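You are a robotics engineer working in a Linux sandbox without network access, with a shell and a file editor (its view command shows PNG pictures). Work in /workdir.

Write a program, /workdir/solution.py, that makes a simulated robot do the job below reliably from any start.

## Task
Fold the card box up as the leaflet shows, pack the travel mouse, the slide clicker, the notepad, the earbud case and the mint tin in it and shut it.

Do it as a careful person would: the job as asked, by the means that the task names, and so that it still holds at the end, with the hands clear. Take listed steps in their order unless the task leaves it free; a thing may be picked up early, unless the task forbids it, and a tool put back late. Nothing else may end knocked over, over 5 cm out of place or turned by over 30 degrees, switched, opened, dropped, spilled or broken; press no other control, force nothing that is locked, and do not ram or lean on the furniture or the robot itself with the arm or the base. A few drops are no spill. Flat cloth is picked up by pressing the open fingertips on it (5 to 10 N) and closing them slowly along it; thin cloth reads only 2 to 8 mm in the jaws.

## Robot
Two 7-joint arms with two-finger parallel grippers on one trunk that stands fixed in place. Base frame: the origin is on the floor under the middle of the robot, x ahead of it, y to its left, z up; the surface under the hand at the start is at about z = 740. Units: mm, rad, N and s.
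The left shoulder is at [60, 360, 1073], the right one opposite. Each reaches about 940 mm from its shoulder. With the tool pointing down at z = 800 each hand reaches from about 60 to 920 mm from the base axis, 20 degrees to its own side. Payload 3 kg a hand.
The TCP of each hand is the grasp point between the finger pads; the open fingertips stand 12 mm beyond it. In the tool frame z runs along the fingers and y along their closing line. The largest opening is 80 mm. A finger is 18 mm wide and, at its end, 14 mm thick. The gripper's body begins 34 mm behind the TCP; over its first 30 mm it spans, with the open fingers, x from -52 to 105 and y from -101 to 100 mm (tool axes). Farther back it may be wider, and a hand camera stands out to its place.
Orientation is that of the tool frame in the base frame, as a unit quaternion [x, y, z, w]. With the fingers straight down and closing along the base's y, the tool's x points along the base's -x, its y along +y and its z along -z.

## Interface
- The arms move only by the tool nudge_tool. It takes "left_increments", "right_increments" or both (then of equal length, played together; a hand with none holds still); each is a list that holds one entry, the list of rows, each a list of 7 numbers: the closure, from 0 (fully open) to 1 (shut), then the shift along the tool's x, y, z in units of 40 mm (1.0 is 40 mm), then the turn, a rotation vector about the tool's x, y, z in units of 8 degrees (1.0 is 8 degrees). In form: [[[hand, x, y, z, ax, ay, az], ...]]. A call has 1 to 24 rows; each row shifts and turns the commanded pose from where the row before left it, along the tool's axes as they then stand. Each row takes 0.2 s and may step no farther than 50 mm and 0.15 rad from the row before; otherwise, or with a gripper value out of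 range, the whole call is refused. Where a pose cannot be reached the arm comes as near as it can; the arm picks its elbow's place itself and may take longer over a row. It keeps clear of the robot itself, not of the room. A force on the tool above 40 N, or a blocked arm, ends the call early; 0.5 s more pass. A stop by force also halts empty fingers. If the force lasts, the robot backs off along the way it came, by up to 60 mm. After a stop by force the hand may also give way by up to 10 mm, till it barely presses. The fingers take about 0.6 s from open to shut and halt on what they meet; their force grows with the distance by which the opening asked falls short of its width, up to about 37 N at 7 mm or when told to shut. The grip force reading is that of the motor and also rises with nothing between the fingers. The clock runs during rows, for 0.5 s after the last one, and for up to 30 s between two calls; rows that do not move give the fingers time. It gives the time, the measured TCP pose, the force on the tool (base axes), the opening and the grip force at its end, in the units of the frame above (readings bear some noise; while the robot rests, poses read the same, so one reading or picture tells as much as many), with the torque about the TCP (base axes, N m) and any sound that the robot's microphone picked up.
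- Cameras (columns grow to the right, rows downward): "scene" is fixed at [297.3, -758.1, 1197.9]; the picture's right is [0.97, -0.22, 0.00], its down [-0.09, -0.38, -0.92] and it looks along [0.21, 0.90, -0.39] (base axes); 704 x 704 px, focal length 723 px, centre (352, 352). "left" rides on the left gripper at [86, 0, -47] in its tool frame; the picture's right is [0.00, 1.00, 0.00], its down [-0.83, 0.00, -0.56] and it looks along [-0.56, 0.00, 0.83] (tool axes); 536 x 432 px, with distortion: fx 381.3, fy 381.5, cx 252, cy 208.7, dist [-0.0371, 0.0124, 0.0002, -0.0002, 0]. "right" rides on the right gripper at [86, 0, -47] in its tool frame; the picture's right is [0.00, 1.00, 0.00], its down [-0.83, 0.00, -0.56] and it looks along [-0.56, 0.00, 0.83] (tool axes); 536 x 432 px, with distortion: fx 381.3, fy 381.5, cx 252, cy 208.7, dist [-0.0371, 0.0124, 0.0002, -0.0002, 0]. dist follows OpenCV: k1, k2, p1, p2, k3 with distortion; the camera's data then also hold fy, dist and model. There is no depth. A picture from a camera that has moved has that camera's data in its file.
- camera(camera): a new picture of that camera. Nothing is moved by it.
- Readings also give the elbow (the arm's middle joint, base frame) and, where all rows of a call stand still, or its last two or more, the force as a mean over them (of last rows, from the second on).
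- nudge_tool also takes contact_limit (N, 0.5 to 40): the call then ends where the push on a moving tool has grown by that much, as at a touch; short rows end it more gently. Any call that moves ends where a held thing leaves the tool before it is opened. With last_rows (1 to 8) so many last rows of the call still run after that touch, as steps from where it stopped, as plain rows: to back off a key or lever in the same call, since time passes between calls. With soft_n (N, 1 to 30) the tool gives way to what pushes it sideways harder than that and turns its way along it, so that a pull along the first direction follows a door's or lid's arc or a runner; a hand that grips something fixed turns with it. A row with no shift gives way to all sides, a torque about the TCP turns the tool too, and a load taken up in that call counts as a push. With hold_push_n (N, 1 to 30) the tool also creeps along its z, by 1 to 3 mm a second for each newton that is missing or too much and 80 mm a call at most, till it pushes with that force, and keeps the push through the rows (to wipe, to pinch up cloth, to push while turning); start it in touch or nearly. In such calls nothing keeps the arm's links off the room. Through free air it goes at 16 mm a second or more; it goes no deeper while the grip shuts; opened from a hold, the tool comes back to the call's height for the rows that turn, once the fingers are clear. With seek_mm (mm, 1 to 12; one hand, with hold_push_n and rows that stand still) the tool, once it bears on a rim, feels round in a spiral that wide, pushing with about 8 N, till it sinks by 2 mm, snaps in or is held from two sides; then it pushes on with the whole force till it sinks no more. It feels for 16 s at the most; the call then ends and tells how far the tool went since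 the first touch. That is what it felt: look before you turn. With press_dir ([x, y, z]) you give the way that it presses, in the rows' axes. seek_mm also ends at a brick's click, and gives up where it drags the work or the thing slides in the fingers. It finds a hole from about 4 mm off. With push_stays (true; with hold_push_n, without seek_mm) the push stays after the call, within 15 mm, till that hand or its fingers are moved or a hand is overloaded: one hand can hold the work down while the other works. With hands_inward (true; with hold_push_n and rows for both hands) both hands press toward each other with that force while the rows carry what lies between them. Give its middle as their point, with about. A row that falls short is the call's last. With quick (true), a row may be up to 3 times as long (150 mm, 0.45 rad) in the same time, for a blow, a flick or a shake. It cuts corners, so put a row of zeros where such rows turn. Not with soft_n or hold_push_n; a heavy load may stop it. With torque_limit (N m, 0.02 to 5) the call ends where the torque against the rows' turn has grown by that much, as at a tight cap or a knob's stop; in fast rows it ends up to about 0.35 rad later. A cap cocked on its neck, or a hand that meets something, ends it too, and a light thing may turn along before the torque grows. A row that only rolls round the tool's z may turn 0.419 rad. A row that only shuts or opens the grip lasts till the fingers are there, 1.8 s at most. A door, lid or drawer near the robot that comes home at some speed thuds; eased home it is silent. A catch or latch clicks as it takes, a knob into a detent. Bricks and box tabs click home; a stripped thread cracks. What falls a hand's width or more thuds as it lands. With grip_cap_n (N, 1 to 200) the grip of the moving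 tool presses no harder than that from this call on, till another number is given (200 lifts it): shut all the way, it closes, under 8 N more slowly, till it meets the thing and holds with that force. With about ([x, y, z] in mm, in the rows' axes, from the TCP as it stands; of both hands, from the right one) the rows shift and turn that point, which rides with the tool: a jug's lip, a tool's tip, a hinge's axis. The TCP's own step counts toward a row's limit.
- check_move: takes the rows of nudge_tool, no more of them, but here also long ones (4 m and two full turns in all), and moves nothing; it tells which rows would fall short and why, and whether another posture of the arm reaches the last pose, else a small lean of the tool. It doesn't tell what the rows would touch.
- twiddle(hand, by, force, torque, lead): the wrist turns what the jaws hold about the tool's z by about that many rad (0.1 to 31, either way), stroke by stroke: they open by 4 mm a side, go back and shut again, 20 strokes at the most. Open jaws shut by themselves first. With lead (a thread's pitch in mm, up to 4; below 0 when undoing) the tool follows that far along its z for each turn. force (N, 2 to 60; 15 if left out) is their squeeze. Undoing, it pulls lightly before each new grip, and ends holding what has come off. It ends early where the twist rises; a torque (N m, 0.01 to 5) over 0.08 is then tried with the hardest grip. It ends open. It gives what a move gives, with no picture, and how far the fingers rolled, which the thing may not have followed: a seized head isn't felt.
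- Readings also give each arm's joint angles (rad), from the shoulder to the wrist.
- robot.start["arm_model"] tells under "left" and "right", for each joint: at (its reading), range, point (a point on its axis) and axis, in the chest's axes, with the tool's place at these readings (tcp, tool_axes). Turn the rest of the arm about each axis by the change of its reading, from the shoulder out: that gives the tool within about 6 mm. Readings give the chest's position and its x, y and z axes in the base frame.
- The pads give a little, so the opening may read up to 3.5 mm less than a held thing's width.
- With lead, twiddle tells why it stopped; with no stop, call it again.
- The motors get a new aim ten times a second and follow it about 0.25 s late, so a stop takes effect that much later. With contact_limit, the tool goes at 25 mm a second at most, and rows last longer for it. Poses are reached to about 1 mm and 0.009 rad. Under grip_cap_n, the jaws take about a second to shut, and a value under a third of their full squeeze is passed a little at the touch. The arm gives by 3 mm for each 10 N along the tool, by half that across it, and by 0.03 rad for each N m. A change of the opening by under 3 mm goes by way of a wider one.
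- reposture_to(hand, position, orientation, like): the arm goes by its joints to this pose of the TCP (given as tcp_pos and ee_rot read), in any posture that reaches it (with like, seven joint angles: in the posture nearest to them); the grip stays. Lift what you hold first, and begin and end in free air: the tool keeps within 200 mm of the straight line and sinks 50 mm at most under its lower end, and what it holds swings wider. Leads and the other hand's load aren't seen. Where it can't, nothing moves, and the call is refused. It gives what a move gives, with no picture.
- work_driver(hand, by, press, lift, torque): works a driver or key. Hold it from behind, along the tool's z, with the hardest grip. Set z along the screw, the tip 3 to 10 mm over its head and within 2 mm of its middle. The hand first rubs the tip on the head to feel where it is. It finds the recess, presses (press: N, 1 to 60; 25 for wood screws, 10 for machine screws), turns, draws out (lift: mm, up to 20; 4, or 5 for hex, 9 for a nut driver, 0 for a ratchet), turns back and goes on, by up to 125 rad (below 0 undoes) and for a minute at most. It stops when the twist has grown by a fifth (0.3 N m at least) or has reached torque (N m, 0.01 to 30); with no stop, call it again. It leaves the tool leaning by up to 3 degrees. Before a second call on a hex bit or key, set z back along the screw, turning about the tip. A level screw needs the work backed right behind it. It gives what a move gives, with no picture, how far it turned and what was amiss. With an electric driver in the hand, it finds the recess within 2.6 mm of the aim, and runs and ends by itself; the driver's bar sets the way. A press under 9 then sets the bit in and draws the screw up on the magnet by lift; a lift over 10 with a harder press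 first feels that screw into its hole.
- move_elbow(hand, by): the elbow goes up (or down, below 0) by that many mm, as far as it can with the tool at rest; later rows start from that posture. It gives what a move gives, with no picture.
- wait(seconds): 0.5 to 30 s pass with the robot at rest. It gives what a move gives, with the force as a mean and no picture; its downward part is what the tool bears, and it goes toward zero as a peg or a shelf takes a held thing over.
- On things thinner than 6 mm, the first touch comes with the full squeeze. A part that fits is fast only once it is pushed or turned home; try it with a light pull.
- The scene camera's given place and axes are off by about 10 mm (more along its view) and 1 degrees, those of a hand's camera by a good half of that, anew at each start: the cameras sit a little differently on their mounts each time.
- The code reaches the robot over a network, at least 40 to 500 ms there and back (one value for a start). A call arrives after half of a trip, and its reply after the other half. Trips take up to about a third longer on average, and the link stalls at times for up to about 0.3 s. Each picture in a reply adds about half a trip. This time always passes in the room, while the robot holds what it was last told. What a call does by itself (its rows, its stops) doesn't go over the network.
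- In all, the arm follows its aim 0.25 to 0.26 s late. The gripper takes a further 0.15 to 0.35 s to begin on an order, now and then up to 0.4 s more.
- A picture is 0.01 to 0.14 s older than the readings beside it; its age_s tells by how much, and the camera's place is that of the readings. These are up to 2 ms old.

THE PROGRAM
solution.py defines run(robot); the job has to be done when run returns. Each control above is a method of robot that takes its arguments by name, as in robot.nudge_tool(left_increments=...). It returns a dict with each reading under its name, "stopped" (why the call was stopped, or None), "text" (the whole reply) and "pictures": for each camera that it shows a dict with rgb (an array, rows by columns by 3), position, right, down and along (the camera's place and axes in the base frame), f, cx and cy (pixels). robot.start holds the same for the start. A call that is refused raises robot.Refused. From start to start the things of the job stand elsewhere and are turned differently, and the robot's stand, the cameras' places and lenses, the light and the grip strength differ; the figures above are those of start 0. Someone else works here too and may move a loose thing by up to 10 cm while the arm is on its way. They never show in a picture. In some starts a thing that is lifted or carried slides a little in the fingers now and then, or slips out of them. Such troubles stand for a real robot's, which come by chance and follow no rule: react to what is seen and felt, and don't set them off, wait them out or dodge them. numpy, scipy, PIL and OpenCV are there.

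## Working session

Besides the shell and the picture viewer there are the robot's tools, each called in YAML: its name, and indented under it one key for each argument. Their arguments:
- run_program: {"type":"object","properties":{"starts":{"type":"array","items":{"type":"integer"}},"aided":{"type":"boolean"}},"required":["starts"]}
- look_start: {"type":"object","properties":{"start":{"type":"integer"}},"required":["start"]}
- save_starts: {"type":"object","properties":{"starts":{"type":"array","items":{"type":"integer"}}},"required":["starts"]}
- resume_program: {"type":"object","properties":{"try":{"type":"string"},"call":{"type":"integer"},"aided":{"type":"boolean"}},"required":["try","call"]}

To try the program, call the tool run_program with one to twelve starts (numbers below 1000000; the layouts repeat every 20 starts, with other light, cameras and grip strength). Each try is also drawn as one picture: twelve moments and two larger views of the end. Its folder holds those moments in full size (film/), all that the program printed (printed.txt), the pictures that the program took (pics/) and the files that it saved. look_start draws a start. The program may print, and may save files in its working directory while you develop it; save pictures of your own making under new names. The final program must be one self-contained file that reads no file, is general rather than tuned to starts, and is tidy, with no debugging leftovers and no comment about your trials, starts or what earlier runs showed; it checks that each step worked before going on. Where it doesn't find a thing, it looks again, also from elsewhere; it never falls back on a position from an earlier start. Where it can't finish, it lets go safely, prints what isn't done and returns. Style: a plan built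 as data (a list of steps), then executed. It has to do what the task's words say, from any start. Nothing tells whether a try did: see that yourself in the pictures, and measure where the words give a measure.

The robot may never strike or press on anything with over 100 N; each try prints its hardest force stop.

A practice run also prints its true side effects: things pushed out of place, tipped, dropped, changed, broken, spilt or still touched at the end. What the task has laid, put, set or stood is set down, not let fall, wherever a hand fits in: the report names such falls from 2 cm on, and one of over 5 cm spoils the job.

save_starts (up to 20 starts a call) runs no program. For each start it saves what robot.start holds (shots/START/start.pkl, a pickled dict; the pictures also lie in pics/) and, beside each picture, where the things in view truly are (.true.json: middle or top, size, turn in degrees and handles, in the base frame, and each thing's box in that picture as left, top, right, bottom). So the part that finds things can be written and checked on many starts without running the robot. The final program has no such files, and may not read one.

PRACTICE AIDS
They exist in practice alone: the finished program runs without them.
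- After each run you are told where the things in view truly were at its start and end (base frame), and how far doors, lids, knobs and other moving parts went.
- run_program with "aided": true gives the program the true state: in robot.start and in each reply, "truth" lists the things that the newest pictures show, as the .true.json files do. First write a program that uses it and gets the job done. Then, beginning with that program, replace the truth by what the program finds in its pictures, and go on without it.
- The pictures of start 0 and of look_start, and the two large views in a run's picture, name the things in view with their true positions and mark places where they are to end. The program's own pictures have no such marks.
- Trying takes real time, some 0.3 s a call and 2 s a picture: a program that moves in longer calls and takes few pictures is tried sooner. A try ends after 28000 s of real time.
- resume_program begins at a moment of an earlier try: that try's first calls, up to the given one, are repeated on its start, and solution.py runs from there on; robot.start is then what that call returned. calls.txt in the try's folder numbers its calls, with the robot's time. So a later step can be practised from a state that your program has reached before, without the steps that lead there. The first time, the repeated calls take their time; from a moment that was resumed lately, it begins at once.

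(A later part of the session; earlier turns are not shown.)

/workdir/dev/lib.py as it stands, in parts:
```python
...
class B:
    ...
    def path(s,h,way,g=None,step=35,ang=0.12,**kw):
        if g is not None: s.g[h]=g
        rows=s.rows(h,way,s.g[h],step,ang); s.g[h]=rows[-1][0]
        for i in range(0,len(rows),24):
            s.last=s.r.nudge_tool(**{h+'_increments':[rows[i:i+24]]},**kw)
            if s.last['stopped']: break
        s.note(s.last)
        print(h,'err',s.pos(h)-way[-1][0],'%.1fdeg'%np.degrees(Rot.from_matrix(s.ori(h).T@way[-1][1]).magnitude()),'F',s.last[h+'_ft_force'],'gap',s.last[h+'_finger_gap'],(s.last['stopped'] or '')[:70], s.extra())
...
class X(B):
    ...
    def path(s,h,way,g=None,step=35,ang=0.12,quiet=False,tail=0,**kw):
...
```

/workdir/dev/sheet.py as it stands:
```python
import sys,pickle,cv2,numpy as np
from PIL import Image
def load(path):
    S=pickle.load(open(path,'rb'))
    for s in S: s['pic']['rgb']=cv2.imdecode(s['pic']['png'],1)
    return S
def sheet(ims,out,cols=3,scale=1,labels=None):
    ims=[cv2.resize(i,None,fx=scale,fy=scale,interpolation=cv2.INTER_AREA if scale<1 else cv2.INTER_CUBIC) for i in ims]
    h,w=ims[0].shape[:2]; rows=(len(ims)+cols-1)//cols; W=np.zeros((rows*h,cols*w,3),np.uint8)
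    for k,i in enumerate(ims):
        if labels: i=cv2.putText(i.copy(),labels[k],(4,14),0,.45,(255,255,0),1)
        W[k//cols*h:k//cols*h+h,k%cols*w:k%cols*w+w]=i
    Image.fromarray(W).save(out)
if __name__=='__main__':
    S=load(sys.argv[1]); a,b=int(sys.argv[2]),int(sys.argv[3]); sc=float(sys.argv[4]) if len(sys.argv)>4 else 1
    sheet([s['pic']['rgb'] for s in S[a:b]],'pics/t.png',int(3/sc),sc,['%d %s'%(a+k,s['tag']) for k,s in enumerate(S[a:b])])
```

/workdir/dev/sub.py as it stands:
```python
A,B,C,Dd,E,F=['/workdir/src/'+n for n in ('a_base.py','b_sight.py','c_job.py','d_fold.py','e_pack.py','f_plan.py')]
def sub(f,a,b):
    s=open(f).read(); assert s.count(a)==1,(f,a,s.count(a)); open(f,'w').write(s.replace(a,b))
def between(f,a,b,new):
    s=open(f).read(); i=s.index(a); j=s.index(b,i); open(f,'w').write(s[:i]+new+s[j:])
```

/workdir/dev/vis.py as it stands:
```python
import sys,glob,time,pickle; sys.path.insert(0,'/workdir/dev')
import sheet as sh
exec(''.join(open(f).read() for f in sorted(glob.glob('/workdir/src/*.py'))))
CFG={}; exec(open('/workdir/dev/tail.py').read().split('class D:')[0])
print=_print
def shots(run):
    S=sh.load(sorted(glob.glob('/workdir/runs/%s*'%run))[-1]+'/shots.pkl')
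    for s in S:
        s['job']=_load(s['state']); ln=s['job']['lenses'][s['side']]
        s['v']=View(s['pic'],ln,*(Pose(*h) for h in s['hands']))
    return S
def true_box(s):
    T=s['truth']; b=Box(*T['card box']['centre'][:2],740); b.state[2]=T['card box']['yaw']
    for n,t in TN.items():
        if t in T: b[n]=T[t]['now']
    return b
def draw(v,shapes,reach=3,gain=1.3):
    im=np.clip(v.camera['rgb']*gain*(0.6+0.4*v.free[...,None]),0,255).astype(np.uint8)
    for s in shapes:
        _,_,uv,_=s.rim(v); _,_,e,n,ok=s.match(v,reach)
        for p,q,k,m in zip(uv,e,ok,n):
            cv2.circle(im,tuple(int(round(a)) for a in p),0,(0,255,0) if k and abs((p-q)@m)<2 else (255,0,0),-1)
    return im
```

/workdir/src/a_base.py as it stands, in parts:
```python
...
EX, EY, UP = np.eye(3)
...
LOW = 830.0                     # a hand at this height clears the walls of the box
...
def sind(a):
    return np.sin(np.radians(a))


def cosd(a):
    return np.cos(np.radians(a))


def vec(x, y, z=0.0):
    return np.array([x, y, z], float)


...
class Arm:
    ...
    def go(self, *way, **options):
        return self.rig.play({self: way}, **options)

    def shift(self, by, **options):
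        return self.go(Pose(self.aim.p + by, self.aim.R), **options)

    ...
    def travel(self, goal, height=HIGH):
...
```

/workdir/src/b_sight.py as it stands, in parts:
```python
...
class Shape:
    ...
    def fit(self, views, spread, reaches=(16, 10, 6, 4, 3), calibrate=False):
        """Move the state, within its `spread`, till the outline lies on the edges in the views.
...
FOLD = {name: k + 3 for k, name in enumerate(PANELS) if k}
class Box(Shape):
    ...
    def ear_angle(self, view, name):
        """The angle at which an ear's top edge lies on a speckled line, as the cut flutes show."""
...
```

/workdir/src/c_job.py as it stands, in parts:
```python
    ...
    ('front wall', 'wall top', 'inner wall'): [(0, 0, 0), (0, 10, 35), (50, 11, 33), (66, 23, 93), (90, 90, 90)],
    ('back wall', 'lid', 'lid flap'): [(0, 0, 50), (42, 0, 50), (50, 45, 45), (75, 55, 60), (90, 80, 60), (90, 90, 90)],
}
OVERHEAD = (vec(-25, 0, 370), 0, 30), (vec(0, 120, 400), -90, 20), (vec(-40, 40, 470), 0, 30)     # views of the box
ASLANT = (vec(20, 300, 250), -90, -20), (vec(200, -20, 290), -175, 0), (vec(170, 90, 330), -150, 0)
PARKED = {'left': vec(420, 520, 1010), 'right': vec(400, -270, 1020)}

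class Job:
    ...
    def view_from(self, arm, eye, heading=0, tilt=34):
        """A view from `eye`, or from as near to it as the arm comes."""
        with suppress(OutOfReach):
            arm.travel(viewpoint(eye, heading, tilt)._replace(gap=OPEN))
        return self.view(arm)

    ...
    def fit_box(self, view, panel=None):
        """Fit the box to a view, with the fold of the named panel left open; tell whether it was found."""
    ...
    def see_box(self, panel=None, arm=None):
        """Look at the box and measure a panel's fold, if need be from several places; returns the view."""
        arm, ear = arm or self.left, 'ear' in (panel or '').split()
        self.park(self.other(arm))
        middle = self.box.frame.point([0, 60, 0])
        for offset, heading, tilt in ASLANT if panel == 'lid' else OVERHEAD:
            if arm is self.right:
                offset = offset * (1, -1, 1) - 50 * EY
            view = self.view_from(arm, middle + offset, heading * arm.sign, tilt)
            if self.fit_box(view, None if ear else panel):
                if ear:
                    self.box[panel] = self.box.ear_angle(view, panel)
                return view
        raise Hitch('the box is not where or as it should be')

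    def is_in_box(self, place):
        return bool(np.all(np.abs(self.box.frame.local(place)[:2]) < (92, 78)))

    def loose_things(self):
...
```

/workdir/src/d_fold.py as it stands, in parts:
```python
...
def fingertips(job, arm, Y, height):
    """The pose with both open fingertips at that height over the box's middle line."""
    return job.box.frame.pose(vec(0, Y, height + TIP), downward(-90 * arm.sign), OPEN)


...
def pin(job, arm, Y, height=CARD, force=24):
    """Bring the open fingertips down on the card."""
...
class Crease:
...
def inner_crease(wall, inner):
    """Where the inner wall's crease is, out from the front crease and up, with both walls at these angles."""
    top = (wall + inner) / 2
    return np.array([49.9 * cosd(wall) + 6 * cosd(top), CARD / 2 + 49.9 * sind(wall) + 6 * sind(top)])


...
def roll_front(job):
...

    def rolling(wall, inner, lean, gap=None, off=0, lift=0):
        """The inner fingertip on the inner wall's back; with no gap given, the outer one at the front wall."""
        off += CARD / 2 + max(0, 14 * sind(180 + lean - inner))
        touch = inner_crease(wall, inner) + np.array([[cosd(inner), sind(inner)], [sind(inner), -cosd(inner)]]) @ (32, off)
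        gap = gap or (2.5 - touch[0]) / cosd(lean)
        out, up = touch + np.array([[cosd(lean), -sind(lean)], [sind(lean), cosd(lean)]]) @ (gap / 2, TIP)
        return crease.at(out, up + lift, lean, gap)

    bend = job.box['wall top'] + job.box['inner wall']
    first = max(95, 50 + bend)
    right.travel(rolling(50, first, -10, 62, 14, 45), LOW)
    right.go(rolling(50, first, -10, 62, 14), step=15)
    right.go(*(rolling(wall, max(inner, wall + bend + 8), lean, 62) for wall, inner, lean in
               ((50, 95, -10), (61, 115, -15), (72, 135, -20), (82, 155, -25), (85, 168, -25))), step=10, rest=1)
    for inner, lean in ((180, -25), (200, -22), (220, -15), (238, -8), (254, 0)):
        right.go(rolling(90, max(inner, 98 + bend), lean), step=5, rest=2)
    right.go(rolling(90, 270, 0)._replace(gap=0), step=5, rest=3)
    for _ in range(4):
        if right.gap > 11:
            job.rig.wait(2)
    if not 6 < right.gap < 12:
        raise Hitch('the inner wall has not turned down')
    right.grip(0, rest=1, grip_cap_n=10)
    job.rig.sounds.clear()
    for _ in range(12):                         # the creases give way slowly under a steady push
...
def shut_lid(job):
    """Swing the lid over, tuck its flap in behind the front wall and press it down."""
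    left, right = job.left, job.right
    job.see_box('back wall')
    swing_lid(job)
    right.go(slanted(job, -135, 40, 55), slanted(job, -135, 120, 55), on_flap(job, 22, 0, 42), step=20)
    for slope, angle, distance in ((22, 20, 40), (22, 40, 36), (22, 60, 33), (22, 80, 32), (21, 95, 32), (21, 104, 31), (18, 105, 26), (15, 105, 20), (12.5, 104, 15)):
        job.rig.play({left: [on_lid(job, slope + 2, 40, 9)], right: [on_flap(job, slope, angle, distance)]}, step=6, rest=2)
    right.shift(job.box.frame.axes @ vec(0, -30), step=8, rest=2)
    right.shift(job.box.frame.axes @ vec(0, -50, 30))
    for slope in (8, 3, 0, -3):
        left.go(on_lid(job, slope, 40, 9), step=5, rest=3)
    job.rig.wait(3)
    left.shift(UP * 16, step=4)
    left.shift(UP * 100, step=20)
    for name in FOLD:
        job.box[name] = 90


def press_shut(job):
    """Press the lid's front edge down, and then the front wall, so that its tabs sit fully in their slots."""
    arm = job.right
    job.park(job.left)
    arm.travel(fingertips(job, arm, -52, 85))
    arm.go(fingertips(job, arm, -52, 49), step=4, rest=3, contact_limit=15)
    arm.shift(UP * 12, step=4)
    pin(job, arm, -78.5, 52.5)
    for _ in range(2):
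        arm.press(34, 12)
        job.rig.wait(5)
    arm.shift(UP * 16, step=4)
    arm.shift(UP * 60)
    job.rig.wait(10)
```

View /tmp/s.png

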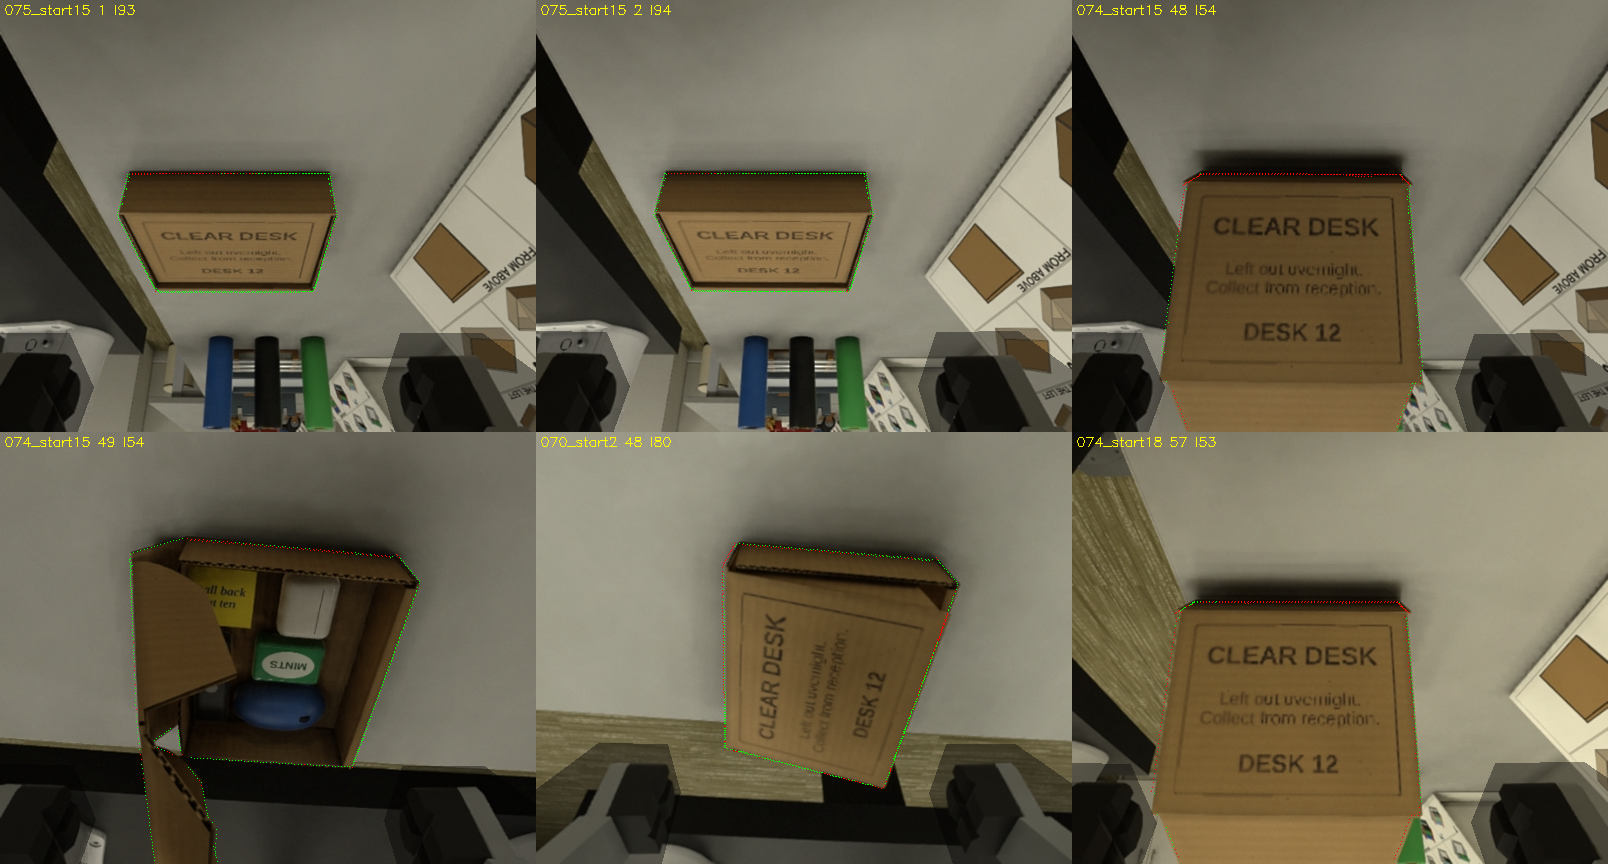

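```bash
cd /workdir; python3 - <<'EOF'
exec(open('/workdir/dev/sub.py').read())
sub(C,"(50, 45, 45), (75, 55, 60), (90, 80, 60), (90, 90, 90)]","(52, 54, 25), (52, 52, 48), (90, 80, 90), (90, 90, 90)]")
sub(C,"ASLANT = (vec(20, 300, 250), -90, -20), (vec(200, -20, 290), -175, 0), (vec(170, 90, 330), -150, 0)\n","FROM_BEHIND = vec(20, 300, 250), -90, -20\n")
sub(C,"in ASLANT if panel == 'lid' else OVERHEAD:","in OVERHEAD:")
sub(C,"""                    self.box[panel] = self.box.ear_angle(view, panel)
                return view
""","""                    self.box[panel] = self.box.ear_angle(view, panel)
                elif panel == 'lid' and self.box[panel] > 68:        # its last degrees show only in a low view
                    place = self.box.state[:3].copy()
                    self.fit_box(self.view_from(arm, middle + FROM_BEHIND[0], *FROM_BEHIND[1:]), panel)
                    self.box.state[:3] = place
                return view
""")
sub(Dd,"    for slope in (8, 3, 0, -3):","    for slope in (11, 7, 4):")
sub(Dd,"""    arm.go(fingertips(job, arm, -52, 49), step=4, rest=3, contact_limit=15)
    arm.shift(UP * 12, step=4)
    pin(job, arm, -78.5, 52.5)
""","""    arm.go(fingertips(job, arm, -52, 53.5 - 2 * job.hitches), step=4, rest=3, contact_limit=15)
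    arm.shift(UP * 12, step=4)
    pin(job, arm, -82, 52.5)
""")
sub(Dd,"def rolling(wall, inner, lean, gap=None, off=0, lift=0):","def rolling(wall, inner, lean, gap=None, off=0, lift=0):")
sub(Dd,"""        touch = inner_crease(wall, inner) + np.array([[cosd(inner), sind(inner)], [sind(inner), -cosd(inner)]]) @ (32, off)
""","""        reach = 24 if job.hitches and inner < 160 else 32          # a wall that is bent already hangs lower
        touch = inner_crease(wall, inner) + np.array([[cosd(inner), sind(inner)], [sind(inner), -cosd(inner)]]) @ (reach, off)
""")
between(Dd,"    bend = job.box['wall top'] + job.box['inner wall']","    right.go(rolling(90, 270, 0)","""    right.travel(rolling(50, 95, -10, 62, 14, 45), LOW)
    right.go(rolling(50, 95, -10, 62, 14), step=15)
    right.go(*(rolling(*angles, 62) for angles in ((50, 102, -10), (61, 115, -15), (72, 135, -20), (82, 155, -25), (85, 168, -25))),
             step=10, rest=1)
    for inner, lean in ((180, -25), (200, -22), (220, -15), (238, -8), (254, 0)):
        right.go(rolling(90, inner, lean), step=5, rest=2)
""")
EOF
cat > /tmp/t.py <<'EOF'
import sys; sys.path.insert(0,'/workdir/dev')
from vis import *
from multiprocessing import Pool
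def work(run):
    out=[]
    for i,s in enumerate(shots(run)):
        T=s['truth']
        if not s['tag'].startswith('22') or T['card box lid']['now']<20 or s['pic']['position'][2]<1090 or s['pic']['along'][2]>-0.95: continue
        job=object.__new__(Job); job.__dict__.update(s['job']); job.box.state[:3]=true_box(s).state[:3]+(3,-3,1)
        for n in FOLD: job.box[n]=90
        ok=job.fit_box(s['v'],'lid'); b=true_box(s)
        out.append('%s %d %s fit %s true %s err %s'%(run,i,ok,[round(job.box[n]) for n in ('back wall','lid','lid flap')],[round(b[n]) for n in ('back wall','lid','lid flap')],(job.box.state[:3]-b.state[:3]).round()))
    return out
with Pool(4) as p:
    for o in p.map(work,['074_start%d'%k for k in (0,15,17,18,3,4,8)]+['070_start19']): print('\n'.join(o))
EOF
python3 /tmp/t.py; python3 dev/build.py from=074_start7:10 trace=10 below=150 more=0 fault=244
```

```text
074_start0 59 True fit [54, 52, 27] true [52, 54, 30] err [0. 0. 0.]
074_start0 65 True fit [54, 53, 25] true [53, 55, 28] err [-0.  0. -1.]
074_start0 71 True fit [56, 52, 20] true [53, 55, 23] err [-0.  2. -0.]
074_start0 74 True fit [54, 52, 19] true [52, 54, 22] err [-0.  2. -0.]
074_start15 52 True fit [55, 51, 27] true [52, 54, 29] err [-0.  2. -1.]
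074_start15 59 True fit [55, 51, 26] true [52, 54, 28] err [ 0.  2. -0.]
074_start15 64 True fit [56, 51, 18] true [52, 55, 20] err [ 1.  2. -1.]
074_start15 68 True fit [55, 52, 16] true [53, 55, 20] err [0. 2. 0.]
074_start15 69 True fit [51, 57, 11] true [53, 55, 20] err [-0. -1.  0.]
074_start15 71 True fit [55, 52, 15] true [52, 55, 20] err [-0.  1. -0.]
074_start15 72 True fit [50, 58, 11] true [52, 55, 20] err [-1. -2. -0.]
074_start17 54 True fit [54, 51, 27] true [52, 53, 29] err [-0.  2.  0.]
074_start17 60 True fit [54, 51, 25] true [52, 54, 28] err [-1.  1.  0.]
074_start17 66 True fit [55, 51, 24] true [52, 54, 26] err [0. 2. 0.]
074_start17 72 True fit [55, 52, 22] true [53, 55, 25] err [-1.  1.  0.]
074_start18 77 True fit [55, 50, 29] true [52, 53, 31] err [-1.  2. -1.]
074_start18 78 True fit [49, 56, 21] true [52, 53, 31] err [-0. -2. -1.]
074_start3 59 True fit [55, 51, 26] true [52, 54, 28] err [0. 1. 0.]
074_start3 66 True fit [55, 52, 25] true [52, 54, 27] err [1. 2. 1.]
074_start3 72 True fit [55, 52, 24] true [53, 55, 26] err [0. 1. 0.]
074_start3 77 True fit [55, 52, 24] true [53, 55, 26] err [0. 1. 0.]
074_start4 65 True fit [53, 52, 27] true [52, 53, 28] err [-1.  1.  0.]
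074_start4 66 True fit [50, 55, 19] true [52, 53, 28] err [-0. -0.  0.]
074_start4 67 True fit [52, 53, 25] true [52, 53, 28] err [-1.  0.  0.]
074_start4 70 True fit [53, 51, 27] true [52, 53, 28] err [-1.  2.  0.]
074_start4 71 False fit [90, 90, 90] true [52, 53, 28] err [ 3. -3.  1.]
074_start4 76 True fit [53, 53, 21] true [52, 54, 22] err [-1.  0.  0.]
074_start4 82 True fit [53, 53, 21] true [52, 54, 21] err [-1.  1.  0.]
074_start8 50 True fit [55, 51, 26] true [52, 53, 29] err [0. 2. 0.]
074_start8 55 True fit [55, 51, 24] true [52, 54, 26] err [ 0.  3. -0.]
074_start8 61 True fit [55, 52, 23] true [53, 54, 26] err [-0.  2. -0.]
074_start8 66 True fit [55, 52, 19] true [53, 55, 21] err [-0.  2. -0.]
070_start19 51 False fit [90, 90, 90] true [47, 51, 36] err [ 3. -3.  1.]
070_start19 52 True fit [46, 52, 29] true [47, 51, 36] err [-0. -1. -1.]
070_start19 54 True fit [53, 52, 38] true [52, 53, 36] err [-0.  1.  0.]
070_start19 56 True fit [53, 53, 39] true [52, 53, 36] err [-0.  0. -0.]
070_start19 58 True fit [52, 53, 38] true [52, 53, 36] err [-0.  0.  0.]
resume 074_start7 call 233 t 462.0
```

resume_program:
  try: "074_start7"
  call: 233
  aided: true

```text
start 7: the program ran to its end; ended at 573 s after 54 calls; force stops 0; side effects: none; picture: runs/078_start7/film.png
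truly, at the start (base frame, mm): card box middle [496.0, 173.0, 741.0], turned -17.0 degrees; travel mouse middle [425.0, -165.0, 754.0], turned -122.0 degrees; card box inside top [497.0, 175.0, 743.0], turned -17.0 degrees; slide clicker middle [592.0, -202.0, 749.0], turned 170.0 degrees; notepad middle [673.0, -108.0, 750.0], turned 51.0 degrees; earbud case middle [539.0, -107.0, 751.0], turned -174.0 degrees; mint tin middle [678.0, -190.0, 749.0], turned -159.0 degrees; black bag roll middle [550.0, -375.0, 822.0], turned -90.0 degrees; blue bag roll middle [455.0, -375.0, 822.0], turned -90.0 degrees; green bag roll middle [645.0, -375.0, 822.0], turned -90.0 degrees; card box back wall middle [528.0, 275.0, 741.0], turned to -0.0 degrees (shut 90.0, open 0.0); card box right back ear middle [643.0, 239.0, 741.0], turned to 0.0 degrees (shut 90.0, open 0.0); card box right side middle [612.0, 138.0, 741.0], turned to 0.0 degrees (shut 90.0, open 0.0); card box left back ear middle [412.0, 310.0, 741.0], turned to 0.0 degrees (shut 90.0, open 0.0); card box left side middle [381.0, 209.0, 741.0], turned to 0.0 degrees (shut 90.0, open 0.0); card box lid middle [558.0, 371.0, 741.0], turned to 0.0 degrees (shut 90.0, open 0.0)
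truly, at the end (base frame, mm): card box middle [473.0, 80.0, 742.0], turned -1.0 degrees; travel mouse middle [425.0, -165.0, 754.0], turned -122.0 degrees; card box inside top [473.0, 82.0, 743.0], turned -1.0 degrees; slide clicker middle [592.0, -202.0, 749.0], turned 170.0 degrees; notepad middle [673.0, -108.0, 750.0], turned 51.0 degrees; earbud case middle [539.0, -107.0, 751.0], turned -174.0 degrees; mint tin middle [678.0, -190.0, 749.0], turned -159.0 degrees; blue bag roll middle [455.0, -375.0, 822.0], turned -90.0 degrees; card box right back ear middle [544.0, 161.0, 767.0], turned to 83.5 degrees (shut 90.0, open 0.0); black bag roll middle [550.0, -375.0, 822.0], turned -90.0 degrees; card box wall top middle [473.0, 1.0, 791.0], turned to 85.9 degrees (shut 90.0, open 0.0); card box right side middle [570.0, 79.0, 766.0], turned to 89.1 degrees (shut 90.0, open 0.0); card box left back ear middle [405.0, 162.0, 767.0], turned to 84.3 degrees (shut 90.0, open 0.0); card box back wall middle [475.0, 186.0, 742.0], turned to -0.7 degrees (shut 90.0, open 0.0); card box left side middle [377.0, 81.0, 766.0], turned to 89.1 degrees (shut 90.0, open 0.0); card box inner wall middle [473.0, 5.0, 767.0], turned to 93.2 degrees (shut 90.0, open 0.0)
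truly, parts that move: card box back wall turns from 90 (shut) to 0 (open) degrees: -0 at the start, -0.7 to -0 on the way, -0.7 at the end; card box right back ear turns from 90 (shut) to 0 (open) degrees: 0 at the start, 0 to 83.6 on the way, 83.5 at the end; card box right side turns from 90 (shut) to 0 (open) degrees: 0 at the start, 0 to 89.1 on the way, 89.1 at the end; card box left back ear turns from 90 (shut) to 0 (open) degrees: 0 at the start, 0 to 84.3 on the way, 84.3 at the end; card box left side turns from 90 (shut) to 0 (open) degrees: 0 at the start, 0 to 89.1 on the way, 89.1 at the end; card box lid turns from 90 (shut) to 0 (open) degrees: 0 at the start, 0 to 1.2 on the way, 0.5 at the end; card box inner wall turns from 90 (shut) to 0 (open) degrees: 32.5 at the start, 32.5 to 122.9 on the way, 93.2 at the end; card box right front ear turns from 90 (shut) to 0 (open) degrees: 85.5 at the start, 85.5 to 92.8 on the way, 89.6 at the end
 step 11 hitches [10]
```

```bash
cd /workdir; r=$(ls runs | tail -1); echo $r; tail -n +11 runs/$r/dev.txt | cut -c1-150 | head -50
```

```text
078_start7
    . 243 roll_front:1220 box -0,-0,1,-0,0 FW89 iw109 nfe90 ffe90 L(-1,241,15 F-7,1,25 g80) R(3,-71,43 F-2,0,14 g28)
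    . 244 roll_front:1220 box -0,-0,1,-0,0 wt34 iw115 L(-1,241,15 F-5,2,24 g80) R(3,-72,41 F2,0,13 g22)
HITCH 244 [('roll_front', 1220), ('go', 212), ('play', 156)]
    . 244  box -0,-0,1,-0,0  L(-1,241,15 F-5,2,24 g80) R(3,-72,41 F2,0,13 g22)
roll the inner wall in: injected
    . 245 clear_hands:1650 box -0,-0,2,-0,0 FW65 wt17 iw75 nfe86 ffe86 L(-0,240,15 F-6,1,23 g80) R(2,-75,85 F0,0,1 g27)
    . 246 clear_hands:1650 box -0,-0,2,-0,0 FW54 wt15 iw67 L(-2,241,56 F0,0,-0 g80) R(2,-75,85 F0,-1,1 g27)
  see#0  0.94 0.91 0.77 0.77 0.94 0.75 moved [-1  0  0] FW=52 (54) | iw62 ns85 fs85
10 roll the inner wall in call 252 t=498 box [471  80  -1]
    . 253 roll_front:1202 box 1,-0,1,-0,0  L(-2,239,44 F-0,-0,0 g80)
    . 254 pin:921 box 1,-0,1,-0,0  L(-1,241,18 F-0,1,0 g80)
    . 255 pin:922 box 1,-0,1,-0,0  L(1,241,15 F-8,1,26 g80)
    . 256 roll_front:1215 box 2,-0,2,-0,0 FW51 L(1,241,15 F-8,0,28 g80) R(-2,-174,122 F-0,-0,-1 g62)
    . 257 roll_front:1216 box 2,-0,2,-0,0  L(1,241,15 F-8,1,28 g80) R(0,-175,80 F-0,0,0 g62)
    . 258 roll_front:1217 box 2,-0,1,-0,0 FW74 wt18 iw76 L(1,241,15 F-7,1,27 g80) R(0,-86,64 F2,-0,1 g62)
    . 259 roll_front:1220 box 2,-0,1,-0,0 FW86 nfe89 ffe89 L(1,241,15 F-8,1,27 g80) R(1,-72,62 F-0,-1,1 g43)
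    . 260 roll_front:1220 box 2,-0,1,-0,0 wt20 iw90 L(1,241,15 F-8,2,27 g80) R(0,-70,51 F-1,-1,1 g41)
    . 261 roll_front:1220 box 2,-0,1,-0,0 FW88 wt24 iw104 L(1,241,15 F-8,1,27 g80) R(1,-72,44 F-1,1,2 g35)
    . 262 roll_front:1220 box 2,-0,2,-0,0 wt28 iw114 L(1,241,15 F-8,2,27 g80) R(1,-72,41 F1,2,3 g28)
    . 263 roll_front:1220 box 2,-0,2,-0,0 FW90 wt35 iw118 L(1,241,15 F-6,-1,27 g80) R(1,-73,40 F1,6,7 g21)
    . 264 roll_front:1221 box 2,-0,2,-0,0 wt54 iw123 L(1,241,15 F-6,-1,26 g80) R(1,-79,35 F0,6,3 g9)
    . 265 roll_front:1227 box 2,-0,2,-0,0 wt58 iw121 L(2,241,15 F-7,0,28 g80) R(1,-79,34 F2,4,2 g9)
    . 266 roll_front:1231 box 2,-0,2,-0,0 wt59 L(2,241,15 F-7,-1,26 g80) R(1,-79,34 F-2,1,11 g9)
    . 267 roll_front:1231 box 2,-0,2,-0,0 iw119 L(2,241,15 F-6,0,27 g80) R(1,-79,29 F-0,3,13 g9)
    . 268 roll_front:1231 box 2,-0,2,-0,0  L(2,241,15 F-6,-0,26 g80) R(2,-79,24 F-2,2,14 g9)
    . 269 roll_front:1231 box 2,-0,2,-0,0  L(2,241,15 F-5,-1,27 g80) R(2,-79,21 F-1,1,16 g9)
    . 270 roll_front:1231 box 2,-0,2,-0,0 wt62 L(2,241,15 F-5,1,27 g80) R(2,-79,20 F-5,-2,28 g9)
    . 271 roll_front:1231 box 2,-0,2,-0,0 wt64 iw116 L(2,241,15 F-5,-0,26 g80) R(2,-79,20 F-6,-3,30 g9)
    . 272 roll_front:1231 box 2,-0,2,-0,0 wt66 iw114 L(2,241,15 F-4,-0,25 g80) R(2,-79,20 F-6,-3,33 g9)
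    . 273 roll_front:1231 box 2,-0,2,-0,0 wt68 iw112 L(2,241,15 F-4,0,26 g80) R(2,-79,20 F-6,-3,33 g9)
   ! 275 roll_front:1231  heard: click, click
    . 275 roll_front:1231 box 2,-0,2,-0,0 wt80 iw100 L(2,241,15 F-4,-0,26 g80) R(2,-79,19 F-5,-5,32 g9)
    . 276 roll_front:1231 box 2,-0,2,-0,0  L(2,241,15 F-4,1,24 g80) R(2,-79,19 F-6,-6,37 g9)
    . 279 roll_front:1235 box 3,-0,2,-0,0 wt87 iw93 L(2,241,15 F-4,0,25 g80) R(3,-79,18 F2,1,16 g9)
    . 280 roll_front:1236 box 3,-0,2,-0,0  L(2,241,15 F-4,0,27 g80) R(3,-79,18 F-1,1,0 g37)
    . 281 roll_front:1237 box 3,-0,2,-0,0  L(2,241,15 F-4,-0,26 g80) R(0,-80,81 F-0,-0,-2 g37)
    . 282 roll_front:1238 box 2,-0,2,-0,0  L(2,241,48 F0,0,0 g80) R(2,-80,80 F-0,-0,0 g37)
  see#1  0.98 0.83 0.84 0.98 0.98 0.98 moved [2 0 0] FW=90 (89) | ns89 fs89
end t=572 real 98 table 740.1 FW89 wt86 iw93 ns89 nfe90 nbe84 fs89 ffe90 fbe84
```

```bash
cd /workdir; cat > dev/x_miss.py <<'EOF'
_of0=on_flap
def on_flap(job,slope,angle,distance): return _of0(job,slope,angle,distance) if job.hitches else _of0(job,slope,min(angle,75),distance)
EOF
python3 dev/build.py from=074_start15:22 trace=22,23 below=130 extra=dev/x_miss.py
```

```text
resume 074_start15 call 504 t 1051.0
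```

resume_program:
  try: "074_start15"
  call: 504
  aided: true

```text
start 15: the program ran to its end; ended at 1256 s after 99 calls; force stops 0; side effects: none; picture: runs/079_start15/film.png
truly, at the start (base frame, mm): card box middle [450.0, 193.0, 741.0], turned 10.0 degrees; card box inside top [450.0, 195.0, 743.0], turned 10.0 degrees; slide clicker middle [513.0, -99.0, 749.0], turned -111.0 degrees; notepad middle [592.0, -241.0, 750.0], turned -42.0 degrees; earbud case middle [409.0, -185.0, 751.0], turned -112.0 degrees; mint tin middle [505.0, -188.0, 749.0], turned 70.0 degrees; green bag roll middle [545.0, -375.0, 822.0], turned -90.0 degrees; box leaflet middle [718.0, 141.0, 873.0], turned -92.0 degrees; black bag roll middle [450.0, -375.0, 822.0], turned -90.0 degrees; card box right front ear middle [588.0, 109.0, 741.0], turned to -0.0 degrees (shut 90.0, open 0.0); card box right side middle [569.0, 214.0, 741.0], turned to 0.0 degrees (shut 90.0, open 0.0); blue bag roll middle [355.0, -375.0, 822.0], turned -90.0 degrees; rod middle [450.0, -464.0, 760.0], turned -90.0 degrees; rod middle [450.0, -504.0, 760.0], turned -90.0 degrees; rod rest middle [450.0, -505.0, 751.0], turned 0.0 degrees; rod middle [450.0, -544.0, 760.0], turned -90.0 degrees
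truly, at the end (base frame, mm): card box middle [403.0, 68.0, 741.0], turned -1.0 degrees; blue bag roll middle [355.0, -375.0, 822.0], turned -90.0 degrees; black bag roll middle [450.0, -375.0, 822.0], turned -90.0 degrees; green bag roll middle [545.0, -375.0, 822.0], turned -90.0 degrees; rod middle [450.0, -464.0, 760.0], turned -90.0 degrees; card box wall top middle [402.0, -10.0, 791.0], turned to 89.0 degrees (shut 90.0, open 0.0); rod middle [450.0, -504.0, 760.0], turned -90.0 degrees; card box front wall middle [401.0, -13.0, 766.0], turned to 89.5 degrees (shut 90.0, open 0.0); rod rest middle [450.0, -505.0, 751.0], turned 0.0 degrees; card box inner wall middle [402.0, -7.0, 767.0], turned to 91.5 degrees (shut 90.0, open 0.0); rod middle [450.0, -544.0, 760.0], turned -90.0 degrees; card box lid middle [404.0, 75.0, 790.0], turned to 92.4 degrees (shut 90.0, open 0.0); card box right side middle [500.0, 66.0, 766.0], turned to 89.2 degrees (shut 90.0, open 0.0); card box left lid wing middle [312.0, 74.0, 771.0], turned to 90.4 degrees (shut 90.0, open 0.0); card box left side middle [307.0, 71.0, 766.0], turned to 89.2 degrees (shut 90.0, open 0.0); card box back wall middle [405.0, 151.0, 766.0], turned to 87.7 degrees (shut 90.0, open 0.0)
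truly, parts that move: card box right front ear turns from 90 (shut) to 0 (open) degrees: -0 at the start, -0 to -0 on the way, -0 at the end; card box right side turns from 90 (shut) to 0 (open) degrees: 0 at the start, 0 to 89.2 on the way, 89.2 at the end; card box lid flap turns from 90 (shut) to 0 (open) degrees: 48.4 at the start, 30.3 to 103.9 on the way, 86 at the end; card box wall top turns from 90 (shut) to 0 (open) degrees: 81.6 at the start, 79.6 to 89 on the way, 89 at the end; card box right lid wing turns from 90 (shut) to 0 (open) degrees: 91.3 at the start, 91.2 to 91.3 on the way, 91.2 at the end; card box lid turns from 90 (shut) to 0 (open) degrees: -0.6 at the start, -0.6 to 92.4 on the way, 92.4 at the end; card box right back ear turns from 90 (shut) to 0 (open) degrees: 84.6 at the start, 84.6 to 90.1 on the way, 89.4 at the end; card box inner wall turns from 90 (shut) to 0 (open) degrees: 97.5 at the start, 91.5 to 99.4 on the way, 91.5 at the end
UNDONE [] step 23 hitches [22]
```

```bash
cd /workdir; r=$(ls runs | tail -1); echo $r; tail -n +19 runs/$r/dev.txt | cut -c1-170 | head -70
```

```text
079_start15
    . 527 shut_lid:1342 s14 crease(-66,89) tip(-90,55) box -0,1,1,0,0 l76 lf69 L(1,55,71 F2,3,25 g79) R(-1,-92,74 F0,-2,-0 g80)
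    . 528 shut_lid:1342 s13 crease(-67,84) tip(-91,50) box -0,1,1,0,0 l78 L(1,54,70 F1,4,26 g79) R(-0,-91,72 F-0,-4,0 g80)
    . 529 shut_lid:1343 s12 crease(-68,82) tip(-101,58) box -0,1,1,0,0 lf49 L(0,53,70 F2,0,26 g79) R(-1,-120,70 F-1,0,1 g80)
    . 530 shut_lid:1344 s12 crease(-68,82) tip(-101,57) box -0,1,1,0,0  L(0,53,70 F0,0,23 g79) R(1,-169,100 F1,0,-1 g80)
    . 531 shut_lid:1346 s8 crease(-70,73) tip(-101,46) box -0,1,1,0,0 l81 L(1,52,68 F-0,1,24 g80) R(1,-169,100 F0,-1,-0 g80)
    . 532 shut_lid:1346 s4 crease(-71,62) tip(-103,36) box -0,1,1,0,0 l85 lf44 L(1,51,66 F-2,1,22 g80) R(1,-169,100 F1,0,0 g80)
    . 533 shut_lid:1346 s3 crease(-72,59) tip(-108,40) box -0,1,1,0,0 lf30 L(1,50,66 F-2,5,23 g80) R(1,-169,100 F-1,0,1 g80)
    . 535 shut_lid:1348 s10 crease(-69,78) tip(-105,59) box -0,0,1,0,0 wt80 l80 lf38 L(0,50,74 F-1,0,1 g80) R(1,-169,100 F-1,-1,-0 g80)
  see#1  0.52 0.45 0.53 0.95 0.95 0.68 0.52 moved [-1  1  0] l=51 (52) | bw52 l52 nbe88 fbe86
HITCH 540 []
    . 540  s76 crease(76,188) tip(43,213) box 0,-1,1,1,0 
shut the lid: the lid stands at only 51 degrees
  see#2  0.95 0.47 0.53 0.95 0.95 0.68 0.52 moved [0 0 0] l=51 (52) | 
22 shut the lid call 545 t=1129 box [399  71  -1]
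  see#3  0.96 0.45 0.53 0.96 0.96 0.69 0.52 moved [0 0 0] bw=52 (52) | 
    . 549 swing_lid:1319 s76 crease(76,188) tip(43,213) box 1,-1,1,1,0 nbe86 L(-2,360,97 F-0,-0,1 g80)
    . 550 swing_lid:1320 s76 crease(76,188) tip(43,213) box 1,-1,1,1,0  L(-2,360,97 F-0,0,0 g80) R(1,-132,42 F0,0,-0 g80)
    . 551 swing_lid:1321 s77 crease(77,188) tip(44,213) box 1,0,1,-0,0  L(-2,360,97 F0,-0,-0 g80) R(1,-99,44 F0,-0,-0 g80)
    . 552 swing_lid:1328 s77 crease(77,188) tip(45,214) box 1,0,1,-0,0  L(2,201,46 F-0,0,0 g80) R(1,-99,44 F-0,1,-1 g80)
    . 553 swing_lid:1329 s42 crease(-29,153) tip(-70,155) box 1,0,1,-0,0 bw86 nbe89 fbe89 L(2,95,59 F0,0,2 g80) R(1,-99,44 F-1,0,1 g80)
    . 554 swing_lid:1330 s36 crease(-43,140) tip(-84,137) box 1,-1,1,-0,0 iw99 bw90 l54 L(2,77,71 F-2,3,1 g80) R(1,-99,44 F2,-3,-1 g80)
    . 555 swing_lid:1331 s35 crease(-45,137) tip(-86,134) box 2,-1,1,-0,0  L(2,65,79 F-2,2,3 g80) R(2,-99,44 F2,-2,0 g80)
    . 556 swing_lid:1332 s19 crease(-63,101) tip(-102,87) box 2,-1,1,-0,0 l70 L(3,58,73 F-0,3,31 g79) R(1,-99,44 F2,-2,1 g80)
    . 557 shut_lid:1340 s19 crease(-63,101) tip(-102,87) box 2,-1,1,-0,0  L(2,58,73 F-1,1,31 g79) R(-2,-113,127 F0,-0,0 g80)
    . 558 shut_lid:1342 s19 crease(-63,101) tip(-102,87) box 2,-2,1,-0,0  L(2,57,73 F0,2,30 g79) R(-0,-115,113 F-0,0,0 g80)
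    . 559 shut_lid:1342 s19 crease(-63,101) tip(-101,85) box 2,-2,1,-0,0 lf41 L(2,57,73 F0,2,30 g79) R(-0,-109,100 F-0,-0,0 g80)
    . 560 shut_lid:1342 s20 crease(-62,102) tip(-94,76) box 2,-2,1,-0,0 lf60 L(2,58,73 F0,2,31 g79) R(-0,-101,90 F0,-1,1 g80)
    . 561 shut_lid:1342 s20 crease(-62,102) tip(-86,69) box 2,-2,1,-0,0 lf74 L(2,58,73 F0,3,31 g79) R(-0,-94,83 F-1,-2,0 g80)
    . 562 shut_lid:1342 s18 crease(-62,99) tip(-76,60) box 2,-2,1,-0,0 bw88 l73 lf89 L(2,59,72 F1,7,30 g80) R(1,-88,77 F-1,-4,0 g80)
    . 563 shut_lid:1342 s19 crease(-61,101) tip(-69,61) box 2,-2,1,-0,0 lf98 L(2,59,72 F-2,6,30 g80) R(0,-84,77 F0,-5,0 g80)
    . 564 shut_lid:1342 s18 crease(-63,98) tip(-68,57) box 3,-2,1,-0,0 lf102 L(3,57,72 F-1,6,32 g80) R(0,-84,74 F1,-5,-2 g80)
    . 565 shut_lid:1342 s16 crease(-65,92) tip(-66,51) box 3,-2,1,-0,0 l75 lf103 L(3,56,71 F-4,6,32 g80) R(0,-84,71 F0,-6,-3 g80)
    . 566 shut_lid:1342 s14 crease(-67,86) tip(-67,45) box 3,-2,1,-0,0 bw90 L(3,54,70 F-5,8,31 g80) R(1,-86,69 F0,-6,-4 g80)
    . 567 shut_lid:1343 s11 crease(-68,80) tip(-72,39) box 3,-2,1,-0,0 l79 lf96 L(3,54,69 F1,3,31 g80) R(0,-114,70 F-0,-0,-0 g80)
    . 568 shut_lid:1344 s11 crease(-68,79) tip(-72,38) box 3,-2,1,-0,0  L(3,55,69 F2,3,31 g80) R(-1,-164,100 F-0,1,0 g80)
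    . 569 shut_lid:1346 s7 crease(-70,70) tip(-72,29) box 3,-2,1,-0,0 l83 L(3,53,67 F0,1,28 g80) R(-1,-164,100 F0,-1,-1 g80)
    . 570 shut_lid:1346 s3 crease(-71,58) tip(-71,17) box 3,-2,1,-0,0 l87 lf93 L(4,51,65 F-1,3,27 g80) R(-1,-164,100 F0,1,-0 g80)
    . 571 shut_lid:1346 s0 crease(-72,51) tip(-70,10) box 3,-3,1,-0,0 l89 L(4,50,64 F-2,3,27 g80) R(-1,-164,100 F-1,0,-1 g80)
    . 573 shut_lid:1348 s0 crease(-71,51) tip(-69,10) box 3,-3,1,-0,0  L(1,49,71 F0,0,-1 g80) R(-1,-164,100 F-1,1,0 g80)
  see#4  0.55 0.57 0.65 0.48 0.48 0.98 0.55 moved [ 1 -1 -1] ERR [-1.5  2.1 -0.7] l=81 (91) | lf89
  see#5  0.99 0.70 0.49 0.71 0.72 0.99 0.99 moved [2 1 0] ERR [ 0.6  2.7 -0.8] l=95 (91) | 
23 press the lid and the front home call 581 t=1197 box [400  70  -2]
    . 584 press_shut:1358 s0 crease(-71,51) tip(-71,10) box 2,-2,1,1,0  R(2,-51,100 F-0,0,-1 g80)
    . 585 press_shut:1359 s0 crease(-71,51) tip(-71,10) box 2,-2,1,1,0  R(-1,-53,64 F-1,1,0 g80)
    . 586 press_shut:1360 s0 crease(-71,51) tip(-71,10) box 2,-2,1,1,0  R(-1,-54,76 F0,1,0 g80)
    . 587 pin:921 s0 crease(-71,51) tip(-71,10) box 2,-2,1,1,0  R(-2,-83,67 F-1,1,0 g80)
    . 588 pin:922 s-0 crease(-71,49) tip(-72,8) box 3,-2,1,1,0 wt86 iw95 l91 lf87 R(-1,-81,64 F-5,-3,23 g80)
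    . 589 press_shut:1363 s-1 crease(-71,49) tip(-72,8) box 3,-2,1,1,0 wt88 iw93 R(-1,-81,64 F-7,-3,29 g80)
    . 590 press_shut:1363 s-1 crease(-71,49) tip(-72,8) box 3,-2,1,1,0  R(-1,-81,64 F-6,-3,32 g80)
    . 591 press_shut:1363 s-1 crease(-70,49) tip(-72,8) box 3,-2,1,1,0  R(-1,-81,64 F-10,-5,34 g80)
    . 594 press_shut:1365 s-2 crease(-70,46) tip(-72,5) box 3,-2,1,1,0 iw92 R(-1,-84,65 F0,0,-0 g80)
    . 595 press_shut:1366 s-2 crease(-70,46) tip(-72,5) box 3,-2,1,1,0  R(-2,-84,126 F0,0,0 g80)
  see#6  0.87 0.59 0.64 0.47 0.47 0.98 0.51 moved [1 2 0] ERR [-1.6  3.6 -0.6] l=82 (92) | bw88
  see#7  0.99 0.69 0.52 0.72 0.76 0.99 0.99 moved [3 0 0] ERR [ 1.   3.5 -0.6] l=93 (92) | 
UNDONE []
end t=1256 real 151 table 740.3 FW90 wt89 iw92 bw88 l92 lf86 ns89 nfe90 nbe89 nw90 fs89 ffe90 fbe89 fw91
```

```bash
cd /workdir; cat > /tmp/v.py <<'EOF'
import sys; sys.path.insert(0,'/workdir/dev')
from vis import *
S=shots('079_start15'); ims=[]; lab=[]
for i in (4,6):
    s=S[i]; b=true_box(s); ims.append(draw(s['v'],[b])); lab.append('true')
    for st in ((90,90,90),(90,80,90)):
        b=true_box(s); b['back wall'],b['lid'],b['lid flap']=st
        sp=np.r_[15,15,5,0,np.full(len(FOLD),2.0)]; sp[[FOLD[n] for n in ('back wall','lid','lid flap')]]=25
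        f=b.fit([s['v']],sp); ims.append(draw(s['v'],[b])); lab.append('%s %.2f'%(b.state[[FOLD[n] for n in ('back wall','lid','lid flap')]].round(),f.share))
        print(f.share,f.length,(b.state-true_box(s).state).round(1))
ims=[cv2.resize(im[60:360,100:440],None,fx=1.5,fy=1.5) for im in ims]
sh.sheet(ims,'/tmp/s.png',3,1.0,lab)
EOF
python3 /tmp/v.py
```

```text
0.5649484536082474 822.0 [ -0.4   2.   -0.7   0.    0.    0.    0.    2.  -18.    0.8   0.6   0.    0.1  -0.   -0.2   0.   -0.   -0. ]
0.9772329246935202 1674.0 [ -1.5   2.   -0.7   0.   -1.7  -0.4   0.    1.8  -9.5 -24.5   2.    0.   -0.1  -0.   -1.6   0.    0.    0. ]
0.5102040816326531 675.0 [ -0.1   3.6  -0.6   0.    0.    0.    0.    3.7 -35.7   7.7   0.5   0.    0.2   0.    0.2   0.   -0.1   0. ]
0.9774305555555556 1689.0 [ -1.5   3.4  -0.6   0.   -3.1  -0.5   0.    3.1 -10.9 -23.2   1.9   0.   -0.2  -0.   -1.4   0.   -0.3   0. ]
```

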